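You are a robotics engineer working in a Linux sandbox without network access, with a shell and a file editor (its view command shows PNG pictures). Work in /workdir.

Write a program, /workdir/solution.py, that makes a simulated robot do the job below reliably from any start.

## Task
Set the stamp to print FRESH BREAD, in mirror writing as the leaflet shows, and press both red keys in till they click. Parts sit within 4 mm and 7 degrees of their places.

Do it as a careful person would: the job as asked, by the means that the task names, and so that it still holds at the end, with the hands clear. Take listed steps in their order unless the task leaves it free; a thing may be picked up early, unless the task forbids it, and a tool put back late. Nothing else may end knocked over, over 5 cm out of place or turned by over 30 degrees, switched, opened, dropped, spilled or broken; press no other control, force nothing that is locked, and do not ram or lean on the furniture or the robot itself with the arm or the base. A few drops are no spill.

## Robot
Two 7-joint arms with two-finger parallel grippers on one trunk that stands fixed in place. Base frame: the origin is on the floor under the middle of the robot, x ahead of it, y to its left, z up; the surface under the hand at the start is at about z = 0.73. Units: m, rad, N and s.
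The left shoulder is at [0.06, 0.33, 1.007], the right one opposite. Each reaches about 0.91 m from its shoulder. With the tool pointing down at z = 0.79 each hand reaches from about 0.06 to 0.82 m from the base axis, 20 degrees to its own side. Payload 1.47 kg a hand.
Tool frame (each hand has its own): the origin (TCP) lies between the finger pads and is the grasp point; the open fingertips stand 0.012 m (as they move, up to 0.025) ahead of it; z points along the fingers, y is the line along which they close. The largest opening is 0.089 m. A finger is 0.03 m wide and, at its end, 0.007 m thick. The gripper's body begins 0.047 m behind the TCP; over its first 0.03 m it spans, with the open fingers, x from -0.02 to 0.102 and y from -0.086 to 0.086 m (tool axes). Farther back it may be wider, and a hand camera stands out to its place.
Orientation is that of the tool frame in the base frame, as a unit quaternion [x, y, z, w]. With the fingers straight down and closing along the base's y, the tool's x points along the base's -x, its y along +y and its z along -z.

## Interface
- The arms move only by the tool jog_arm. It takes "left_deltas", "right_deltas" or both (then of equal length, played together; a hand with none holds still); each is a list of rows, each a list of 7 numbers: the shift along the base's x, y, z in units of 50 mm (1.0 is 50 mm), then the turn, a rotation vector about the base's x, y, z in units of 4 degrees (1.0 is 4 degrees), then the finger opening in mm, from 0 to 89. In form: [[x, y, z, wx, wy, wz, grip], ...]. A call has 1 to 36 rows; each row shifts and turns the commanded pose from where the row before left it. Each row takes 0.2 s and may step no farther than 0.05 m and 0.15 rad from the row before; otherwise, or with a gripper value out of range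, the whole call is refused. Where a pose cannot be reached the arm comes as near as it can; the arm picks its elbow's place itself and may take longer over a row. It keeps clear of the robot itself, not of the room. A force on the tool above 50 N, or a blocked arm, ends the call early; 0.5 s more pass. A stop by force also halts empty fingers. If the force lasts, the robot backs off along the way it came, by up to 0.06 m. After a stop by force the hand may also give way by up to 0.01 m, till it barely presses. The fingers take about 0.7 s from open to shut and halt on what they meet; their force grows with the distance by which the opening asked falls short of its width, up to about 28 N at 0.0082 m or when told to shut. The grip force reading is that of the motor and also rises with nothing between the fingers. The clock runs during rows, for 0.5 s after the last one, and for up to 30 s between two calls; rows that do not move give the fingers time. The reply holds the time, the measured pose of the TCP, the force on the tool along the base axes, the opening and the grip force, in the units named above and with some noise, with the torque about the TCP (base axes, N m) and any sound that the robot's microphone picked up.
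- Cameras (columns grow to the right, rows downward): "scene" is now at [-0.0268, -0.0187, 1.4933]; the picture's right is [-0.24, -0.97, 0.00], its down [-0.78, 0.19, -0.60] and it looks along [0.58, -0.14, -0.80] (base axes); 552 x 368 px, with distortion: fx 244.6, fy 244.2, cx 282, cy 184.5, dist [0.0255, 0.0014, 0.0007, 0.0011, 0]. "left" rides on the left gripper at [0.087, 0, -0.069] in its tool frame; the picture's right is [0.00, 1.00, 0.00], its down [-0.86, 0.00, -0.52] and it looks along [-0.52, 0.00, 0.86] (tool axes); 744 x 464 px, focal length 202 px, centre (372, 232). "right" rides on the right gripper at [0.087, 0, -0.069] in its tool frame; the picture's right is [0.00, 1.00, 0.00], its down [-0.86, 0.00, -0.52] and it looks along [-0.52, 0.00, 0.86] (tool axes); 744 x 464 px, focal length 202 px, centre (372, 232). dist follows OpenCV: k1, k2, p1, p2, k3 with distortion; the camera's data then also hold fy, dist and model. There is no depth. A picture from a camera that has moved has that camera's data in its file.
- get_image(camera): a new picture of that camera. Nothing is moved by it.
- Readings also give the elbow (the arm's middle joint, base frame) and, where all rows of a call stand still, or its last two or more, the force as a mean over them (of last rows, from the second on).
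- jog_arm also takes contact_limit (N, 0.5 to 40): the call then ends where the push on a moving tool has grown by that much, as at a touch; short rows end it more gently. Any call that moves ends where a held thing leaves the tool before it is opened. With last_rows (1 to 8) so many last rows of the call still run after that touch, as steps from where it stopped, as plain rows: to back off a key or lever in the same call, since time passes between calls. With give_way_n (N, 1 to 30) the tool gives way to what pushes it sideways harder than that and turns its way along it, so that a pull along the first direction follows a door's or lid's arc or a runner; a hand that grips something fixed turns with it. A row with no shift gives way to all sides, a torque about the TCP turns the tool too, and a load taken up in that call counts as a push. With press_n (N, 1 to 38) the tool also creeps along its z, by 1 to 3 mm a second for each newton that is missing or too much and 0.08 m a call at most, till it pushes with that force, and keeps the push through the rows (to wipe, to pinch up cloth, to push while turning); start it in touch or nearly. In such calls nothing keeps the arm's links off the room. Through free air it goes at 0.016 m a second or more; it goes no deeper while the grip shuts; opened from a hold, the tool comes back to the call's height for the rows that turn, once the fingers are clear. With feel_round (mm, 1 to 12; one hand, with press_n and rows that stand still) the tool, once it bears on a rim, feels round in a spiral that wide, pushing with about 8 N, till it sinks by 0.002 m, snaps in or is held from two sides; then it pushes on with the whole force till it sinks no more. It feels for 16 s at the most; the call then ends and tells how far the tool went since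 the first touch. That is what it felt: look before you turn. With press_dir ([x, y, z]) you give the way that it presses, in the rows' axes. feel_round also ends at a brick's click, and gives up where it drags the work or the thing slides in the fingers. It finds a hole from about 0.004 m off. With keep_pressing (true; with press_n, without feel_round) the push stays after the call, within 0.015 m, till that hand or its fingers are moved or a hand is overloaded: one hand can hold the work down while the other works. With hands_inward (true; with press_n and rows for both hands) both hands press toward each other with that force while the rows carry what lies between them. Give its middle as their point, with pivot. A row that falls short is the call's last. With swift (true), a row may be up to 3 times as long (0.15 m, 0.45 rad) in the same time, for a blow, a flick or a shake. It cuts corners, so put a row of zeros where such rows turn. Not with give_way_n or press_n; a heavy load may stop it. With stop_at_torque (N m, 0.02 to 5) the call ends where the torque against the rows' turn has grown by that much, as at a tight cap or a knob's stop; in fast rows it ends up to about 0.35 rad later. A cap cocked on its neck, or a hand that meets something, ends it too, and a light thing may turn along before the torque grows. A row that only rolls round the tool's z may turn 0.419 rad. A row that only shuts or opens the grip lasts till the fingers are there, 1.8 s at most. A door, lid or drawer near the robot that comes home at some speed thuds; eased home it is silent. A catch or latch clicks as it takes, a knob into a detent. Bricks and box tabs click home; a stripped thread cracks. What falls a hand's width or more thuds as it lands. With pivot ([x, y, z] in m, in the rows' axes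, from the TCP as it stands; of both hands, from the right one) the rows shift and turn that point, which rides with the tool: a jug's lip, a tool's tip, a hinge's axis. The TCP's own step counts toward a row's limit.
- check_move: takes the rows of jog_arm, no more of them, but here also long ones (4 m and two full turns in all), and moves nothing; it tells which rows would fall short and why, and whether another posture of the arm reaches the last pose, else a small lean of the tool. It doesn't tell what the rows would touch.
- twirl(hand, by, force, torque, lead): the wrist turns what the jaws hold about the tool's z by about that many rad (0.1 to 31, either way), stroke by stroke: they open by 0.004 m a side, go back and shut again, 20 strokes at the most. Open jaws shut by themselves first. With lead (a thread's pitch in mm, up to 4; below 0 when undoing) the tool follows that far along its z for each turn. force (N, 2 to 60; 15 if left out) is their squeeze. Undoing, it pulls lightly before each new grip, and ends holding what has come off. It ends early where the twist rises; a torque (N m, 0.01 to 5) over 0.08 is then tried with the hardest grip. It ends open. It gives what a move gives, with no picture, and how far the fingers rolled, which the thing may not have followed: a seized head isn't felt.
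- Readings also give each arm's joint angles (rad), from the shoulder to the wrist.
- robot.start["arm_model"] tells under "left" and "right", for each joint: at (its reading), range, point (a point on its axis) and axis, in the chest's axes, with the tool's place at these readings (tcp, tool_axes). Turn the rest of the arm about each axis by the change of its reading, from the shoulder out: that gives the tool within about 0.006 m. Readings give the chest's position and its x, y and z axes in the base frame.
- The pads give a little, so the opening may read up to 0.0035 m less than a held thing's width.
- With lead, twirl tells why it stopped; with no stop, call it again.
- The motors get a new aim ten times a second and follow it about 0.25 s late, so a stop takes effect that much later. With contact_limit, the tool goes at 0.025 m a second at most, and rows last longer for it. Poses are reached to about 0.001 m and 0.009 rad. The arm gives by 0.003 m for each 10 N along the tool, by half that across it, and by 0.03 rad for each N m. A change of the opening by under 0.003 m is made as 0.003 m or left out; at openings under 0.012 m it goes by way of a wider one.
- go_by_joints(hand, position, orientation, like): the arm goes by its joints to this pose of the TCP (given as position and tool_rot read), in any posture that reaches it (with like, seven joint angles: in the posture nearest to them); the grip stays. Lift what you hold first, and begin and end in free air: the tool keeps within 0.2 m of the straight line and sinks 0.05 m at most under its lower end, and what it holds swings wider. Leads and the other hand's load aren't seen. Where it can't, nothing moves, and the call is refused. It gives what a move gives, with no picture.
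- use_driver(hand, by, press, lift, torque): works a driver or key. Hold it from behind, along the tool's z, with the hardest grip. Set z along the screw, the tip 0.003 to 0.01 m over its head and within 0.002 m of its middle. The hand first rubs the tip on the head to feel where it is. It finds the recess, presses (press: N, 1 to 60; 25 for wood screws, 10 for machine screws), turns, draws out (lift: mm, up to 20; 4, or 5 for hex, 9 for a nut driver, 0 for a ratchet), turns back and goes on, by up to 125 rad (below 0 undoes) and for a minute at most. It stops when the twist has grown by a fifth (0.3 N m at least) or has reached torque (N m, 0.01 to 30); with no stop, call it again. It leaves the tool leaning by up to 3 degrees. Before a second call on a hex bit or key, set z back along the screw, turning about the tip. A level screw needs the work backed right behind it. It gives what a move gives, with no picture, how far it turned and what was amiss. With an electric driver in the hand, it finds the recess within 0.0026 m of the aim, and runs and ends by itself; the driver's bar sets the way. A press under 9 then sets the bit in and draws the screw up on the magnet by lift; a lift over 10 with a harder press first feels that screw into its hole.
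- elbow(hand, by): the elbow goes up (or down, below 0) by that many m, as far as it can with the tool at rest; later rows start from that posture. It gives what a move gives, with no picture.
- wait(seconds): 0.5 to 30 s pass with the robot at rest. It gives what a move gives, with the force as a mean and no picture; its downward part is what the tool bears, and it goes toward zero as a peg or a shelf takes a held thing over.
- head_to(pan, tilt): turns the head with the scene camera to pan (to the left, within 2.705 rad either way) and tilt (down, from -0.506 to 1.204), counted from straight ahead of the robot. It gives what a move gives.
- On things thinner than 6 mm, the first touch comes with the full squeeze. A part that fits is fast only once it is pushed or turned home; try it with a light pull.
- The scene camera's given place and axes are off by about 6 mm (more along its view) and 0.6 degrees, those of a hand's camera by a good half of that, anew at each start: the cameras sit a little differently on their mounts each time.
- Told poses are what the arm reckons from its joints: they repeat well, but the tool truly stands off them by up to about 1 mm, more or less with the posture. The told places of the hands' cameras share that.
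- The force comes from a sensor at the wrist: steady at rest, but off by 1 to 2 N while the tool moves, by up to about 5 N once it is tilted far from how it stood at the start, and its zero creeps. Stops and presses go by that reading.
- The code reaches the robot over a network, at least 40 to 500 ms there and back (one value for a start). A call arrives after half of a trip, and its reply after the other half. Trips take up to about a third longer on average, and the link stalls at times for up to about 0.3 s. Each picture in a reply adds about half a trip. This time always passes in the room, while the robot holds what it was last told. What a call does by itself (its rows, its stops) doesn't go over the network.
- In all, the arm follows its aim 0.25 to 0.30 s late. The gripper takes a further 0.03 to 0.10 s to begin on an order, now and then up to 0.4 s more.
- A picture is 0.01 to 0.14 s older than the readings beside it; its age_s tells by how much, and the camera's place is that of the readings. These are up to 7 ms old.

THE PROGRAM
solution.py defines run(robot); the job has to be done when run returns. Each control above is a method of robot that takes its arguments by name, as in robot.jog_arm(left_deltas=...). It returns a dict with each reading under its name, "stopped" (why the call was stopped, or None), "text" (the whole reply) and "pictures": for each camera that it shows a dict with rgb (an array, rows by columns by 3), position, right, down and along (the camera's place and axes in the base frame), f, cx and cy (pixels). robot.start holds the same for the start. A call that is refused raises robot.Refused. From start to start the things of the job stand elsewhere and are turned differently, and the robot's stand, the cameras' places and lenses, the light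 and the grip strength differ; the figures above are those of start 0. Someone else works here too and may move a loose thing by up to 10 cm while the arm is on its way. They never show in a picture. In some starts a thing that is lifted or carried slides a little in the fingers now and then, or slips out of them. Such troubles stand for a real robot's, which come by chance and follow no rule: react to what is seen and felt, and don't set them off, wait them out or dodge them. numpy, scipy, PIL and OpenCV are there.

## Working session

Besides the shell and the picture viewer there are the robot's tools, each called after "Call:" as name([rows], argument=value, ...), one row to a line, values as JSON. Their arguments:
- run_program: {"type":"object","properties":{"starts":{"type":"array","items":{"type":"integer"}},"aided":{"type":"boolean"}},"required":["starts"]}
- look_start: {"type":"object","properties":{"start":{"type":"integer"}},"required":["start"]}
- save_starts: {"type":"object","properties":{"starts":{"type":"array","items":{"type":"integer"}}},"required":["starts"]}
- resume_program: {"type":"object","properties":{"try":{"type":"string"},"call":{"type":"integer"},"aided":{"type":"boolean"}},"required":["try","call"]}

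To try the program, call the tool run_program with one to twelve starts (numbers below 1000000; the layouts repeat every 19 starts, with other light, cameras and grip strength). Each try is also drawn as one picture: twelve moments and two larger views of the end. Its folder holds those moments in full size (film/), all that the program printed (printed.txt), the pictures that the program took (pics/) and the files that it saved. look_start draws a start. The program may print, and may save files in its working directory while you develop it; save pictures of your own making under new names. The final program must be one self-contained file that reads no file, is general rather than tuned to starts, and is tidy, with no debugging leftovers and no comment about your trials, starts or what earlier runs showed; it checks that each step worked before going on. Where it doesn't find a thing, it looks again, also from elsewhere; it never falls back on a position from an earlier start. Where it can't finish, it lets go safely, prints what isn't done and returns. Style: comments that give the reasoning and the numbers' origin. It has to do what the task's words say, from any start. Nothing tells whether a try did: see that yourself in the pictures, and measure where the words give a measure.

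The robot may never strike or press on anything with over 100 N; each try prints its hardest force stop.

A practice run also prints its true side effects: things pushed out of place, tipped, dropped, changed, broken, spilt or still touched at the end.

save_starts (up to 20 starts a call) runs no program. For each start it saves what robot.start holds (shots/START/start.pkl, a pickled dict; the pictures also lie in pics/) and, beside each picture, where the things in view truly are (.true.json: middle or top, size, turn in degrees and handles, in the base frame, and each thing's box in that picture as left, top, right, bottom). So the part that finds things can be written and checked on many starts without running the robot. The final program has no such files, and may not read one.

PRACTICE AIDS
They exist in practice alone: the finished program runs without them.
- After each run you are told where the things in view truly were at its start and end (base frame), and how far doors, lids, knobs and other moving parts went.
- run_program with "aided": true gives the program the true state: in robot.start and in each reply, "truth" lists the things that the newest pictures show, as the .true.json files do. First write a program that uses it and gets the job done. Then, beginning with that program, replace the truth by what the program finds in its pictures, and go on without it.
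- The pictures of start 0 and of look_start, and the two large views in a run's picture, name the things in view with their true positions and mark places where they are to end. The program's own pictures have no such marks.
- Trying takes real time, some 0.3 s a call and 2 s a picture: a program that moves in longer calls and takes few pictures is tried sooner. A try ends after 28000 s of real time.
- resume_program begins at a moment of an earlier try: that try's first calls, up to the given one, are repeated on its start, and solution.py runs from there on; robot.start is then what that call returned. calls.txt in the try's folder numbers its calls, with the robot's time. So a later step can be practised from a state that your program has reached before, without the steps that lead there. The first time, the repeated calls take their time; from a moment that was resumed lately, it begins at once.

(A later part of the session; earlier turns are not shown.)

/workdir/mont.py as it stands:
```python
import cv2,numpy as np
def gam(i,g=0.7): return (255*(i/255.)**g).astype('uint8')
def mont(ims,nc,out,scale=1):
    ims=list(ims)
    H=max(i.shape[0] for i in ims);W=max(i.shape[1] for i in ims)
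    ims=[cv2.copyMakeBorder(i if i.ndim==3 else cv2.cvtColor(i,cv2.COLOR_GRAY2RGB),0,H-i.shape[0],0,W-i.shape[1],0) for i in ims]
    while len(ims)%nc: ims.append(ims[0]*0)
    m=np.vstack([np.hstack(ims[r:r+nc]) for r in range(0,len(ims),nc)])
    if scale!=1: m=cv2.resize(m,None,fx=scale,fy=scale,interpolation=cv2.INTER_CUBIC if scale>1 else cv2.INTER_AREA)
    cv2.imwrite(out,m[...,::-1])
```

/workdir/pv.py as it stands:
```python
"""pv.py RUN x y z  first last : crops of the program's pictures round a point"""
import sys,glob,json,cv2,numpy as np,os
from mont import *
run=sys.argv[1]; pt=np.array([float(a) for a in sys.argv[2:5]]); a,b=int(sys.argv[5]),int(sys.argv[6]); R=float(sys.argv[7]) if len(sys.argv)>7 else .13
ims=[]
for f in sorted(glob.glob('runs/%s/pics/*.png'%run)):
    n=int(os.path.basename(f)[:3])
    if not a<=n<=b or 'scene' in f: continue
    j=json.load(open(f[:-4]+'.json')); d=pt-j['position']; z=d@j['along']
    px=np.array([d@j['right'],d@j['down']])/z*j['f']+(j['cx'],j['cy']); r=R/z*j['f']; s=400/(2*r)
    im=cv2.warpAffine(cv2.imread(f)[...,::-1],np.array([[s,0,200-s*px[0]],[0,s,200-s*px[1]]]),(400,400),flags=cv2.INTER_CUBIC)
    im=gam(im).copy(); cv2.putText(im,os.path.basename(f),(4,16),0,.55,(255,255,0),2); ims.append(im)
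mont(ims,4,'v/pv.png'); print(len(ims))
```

View /workdir/v/odd_c.png

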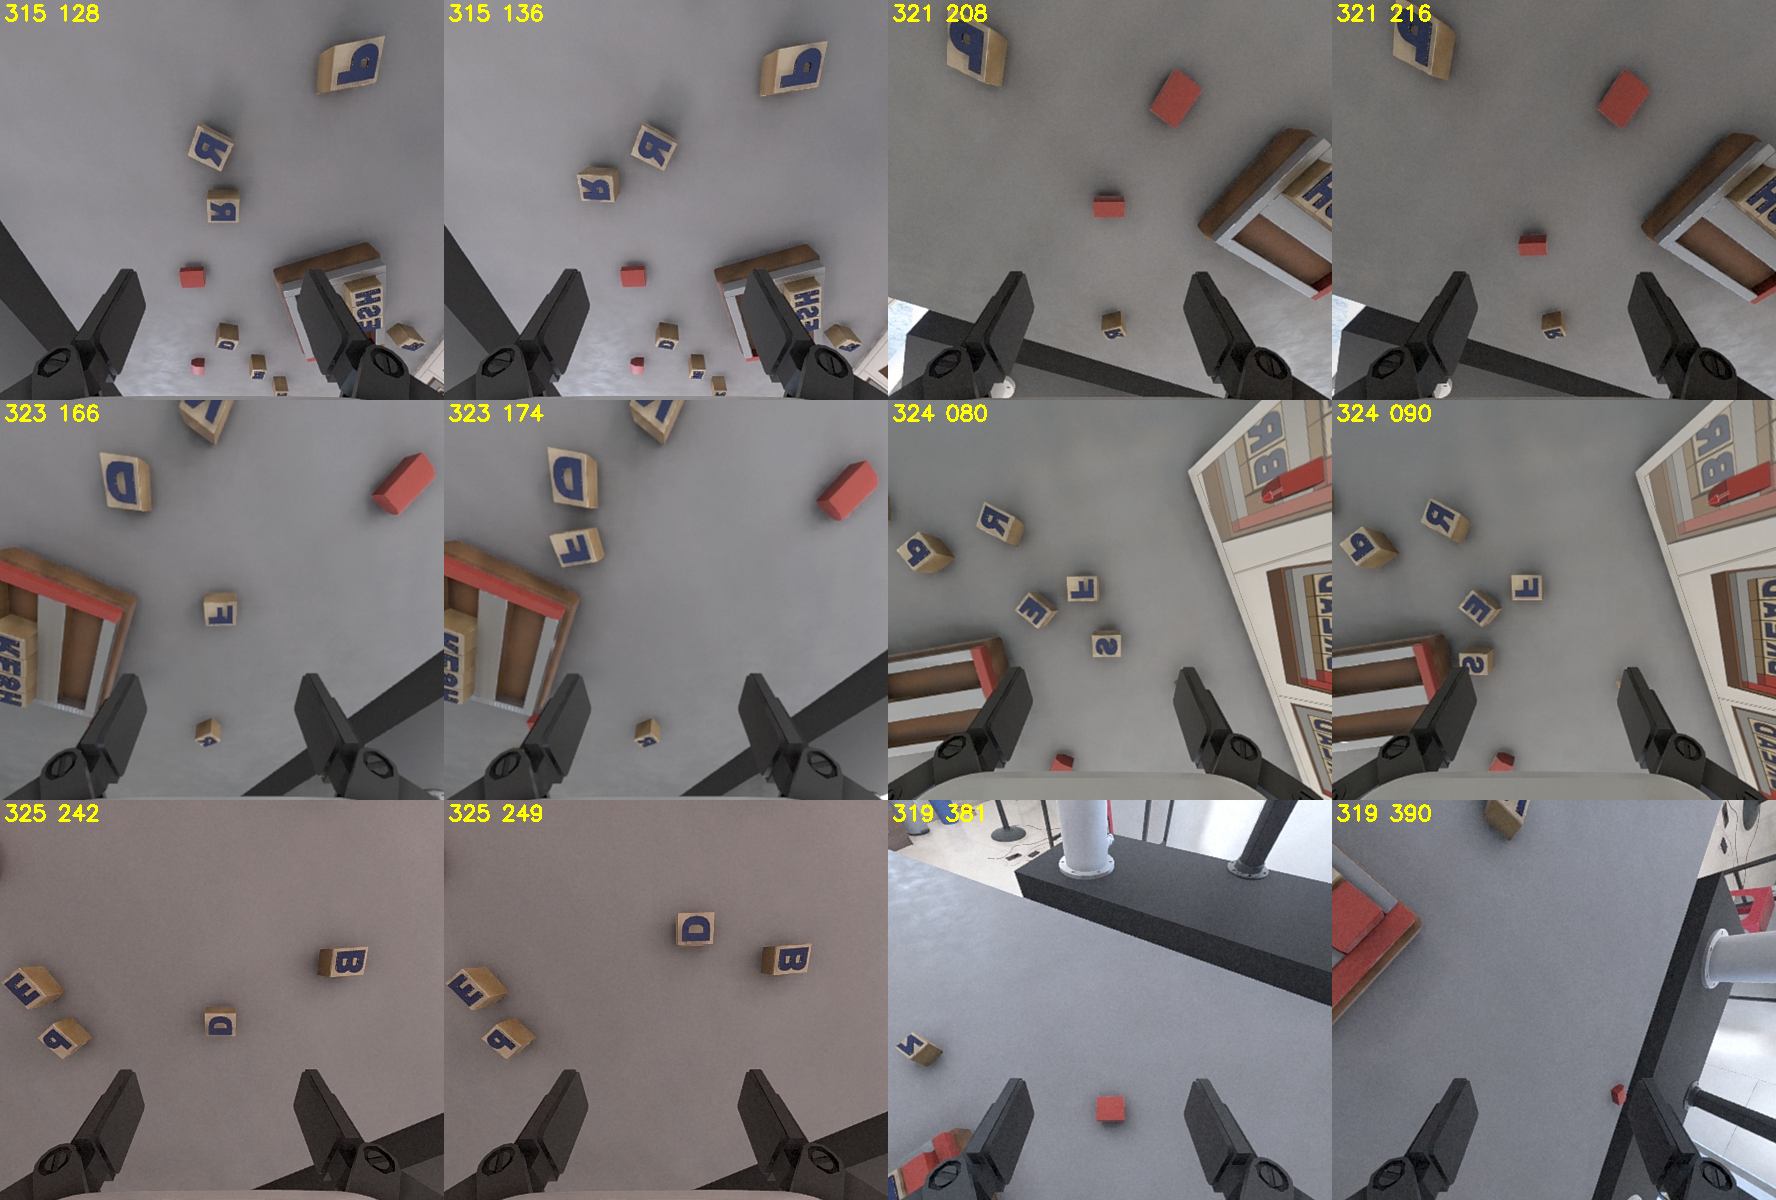

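```bash
cd /workdir && python3 pv.py 033_start323 0.59 -0.05 0.76 277 364 0.10
```

```text
17
```

View /workdir/v/pv.png

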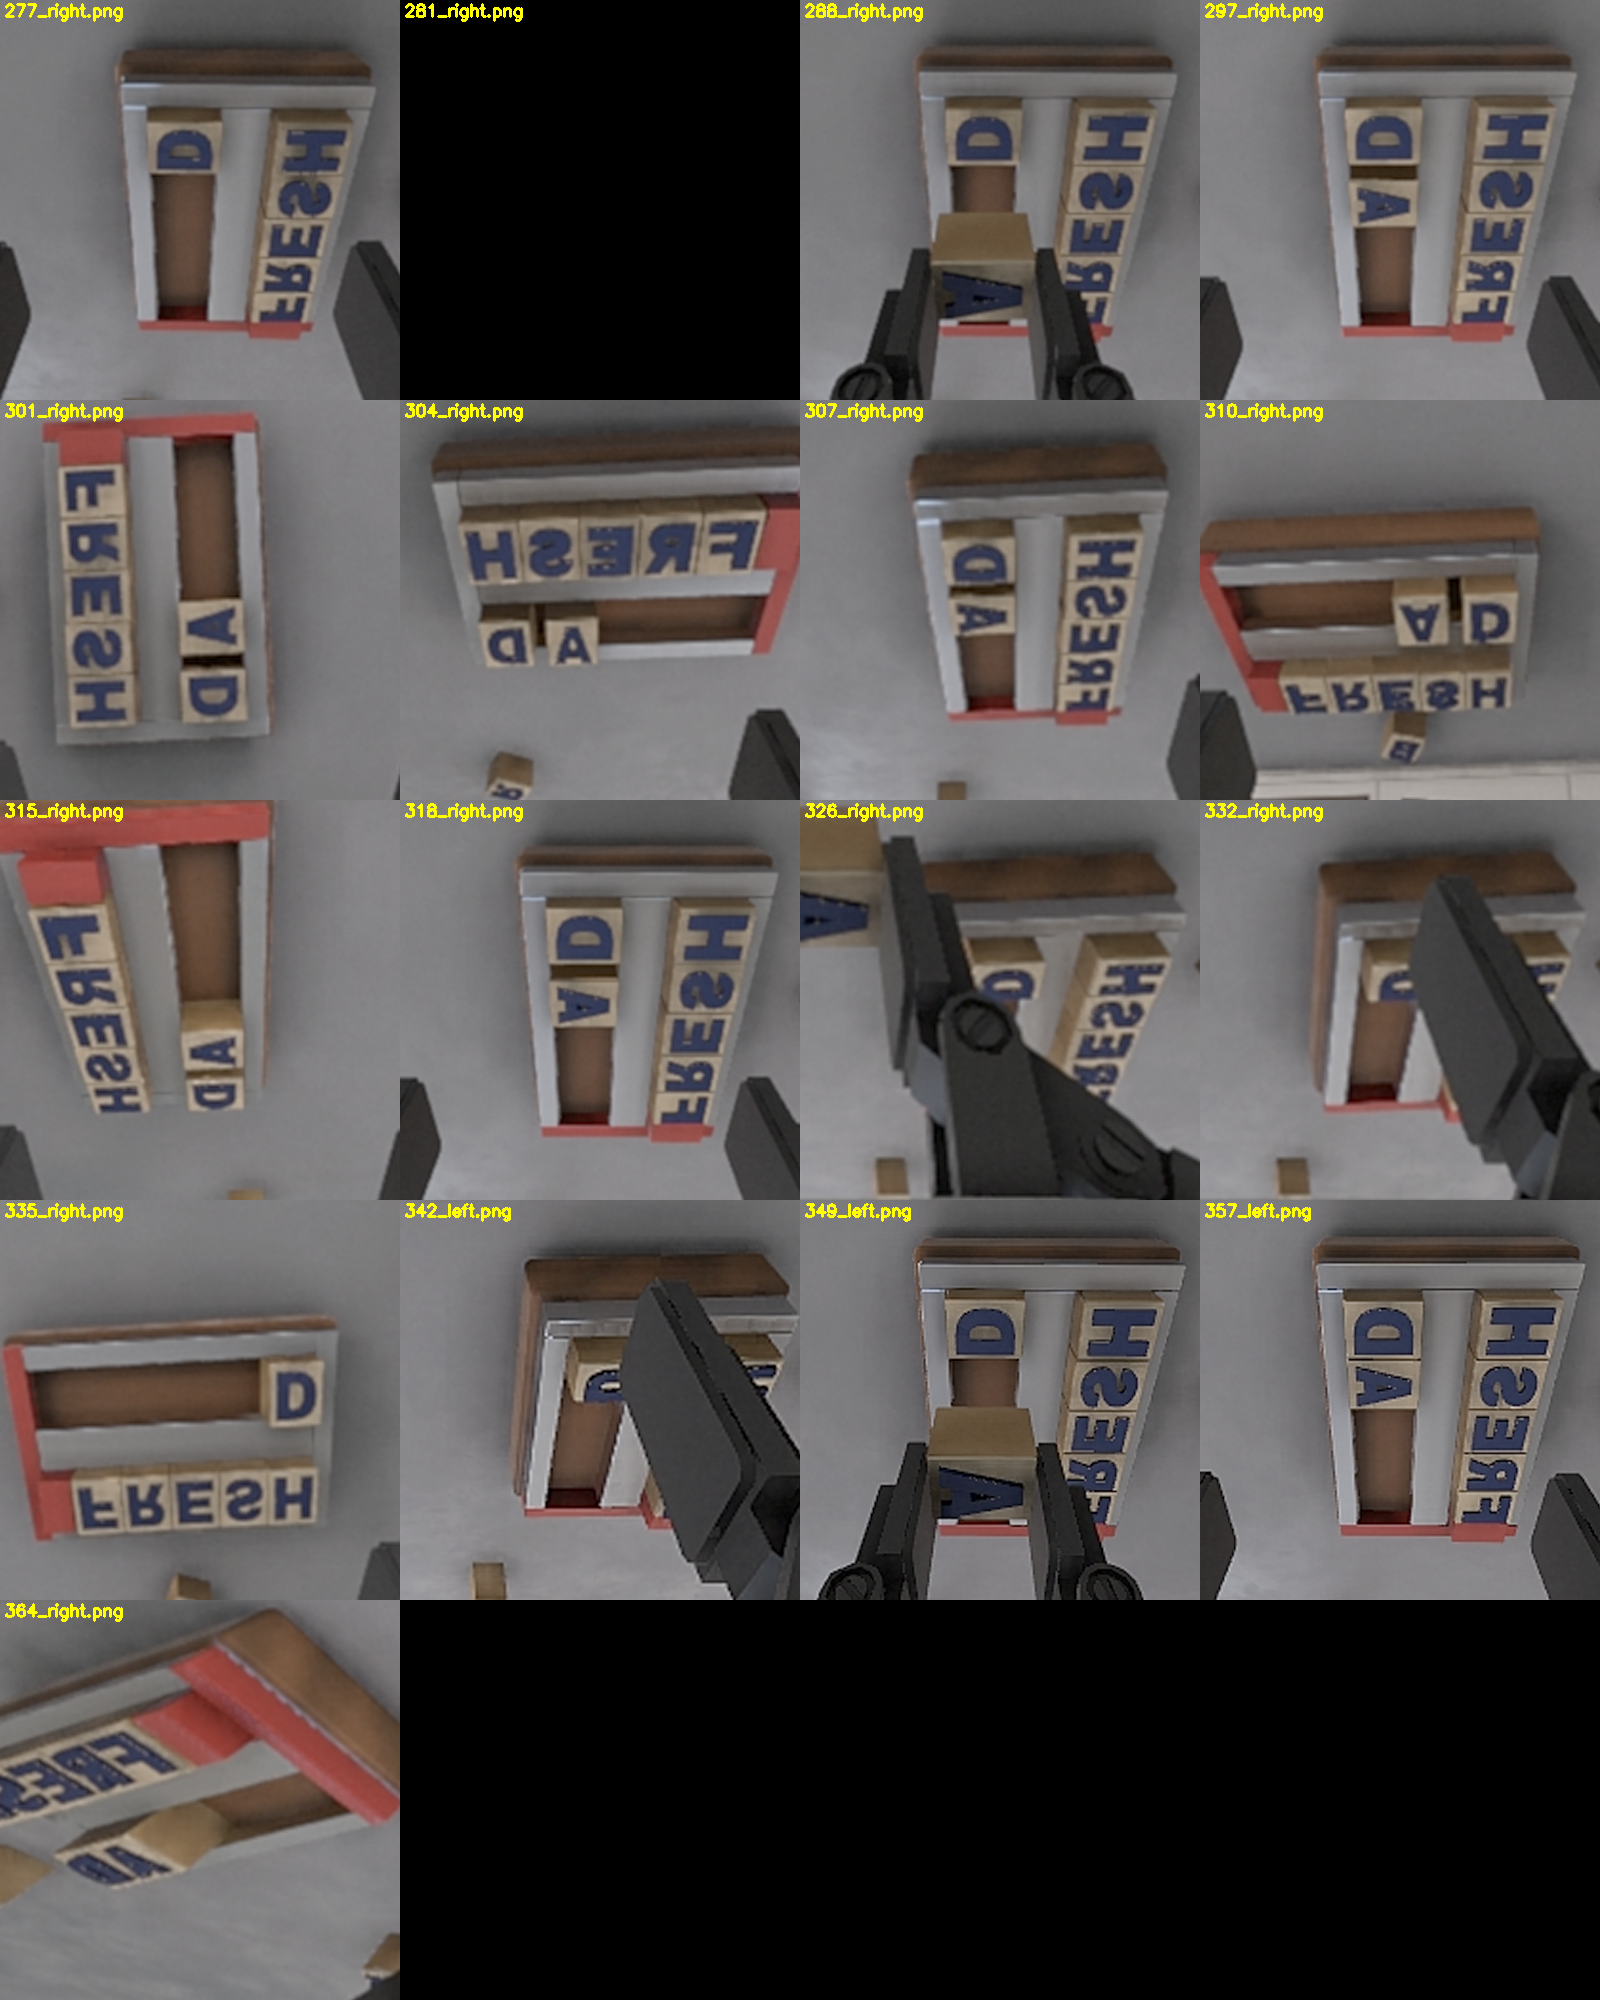

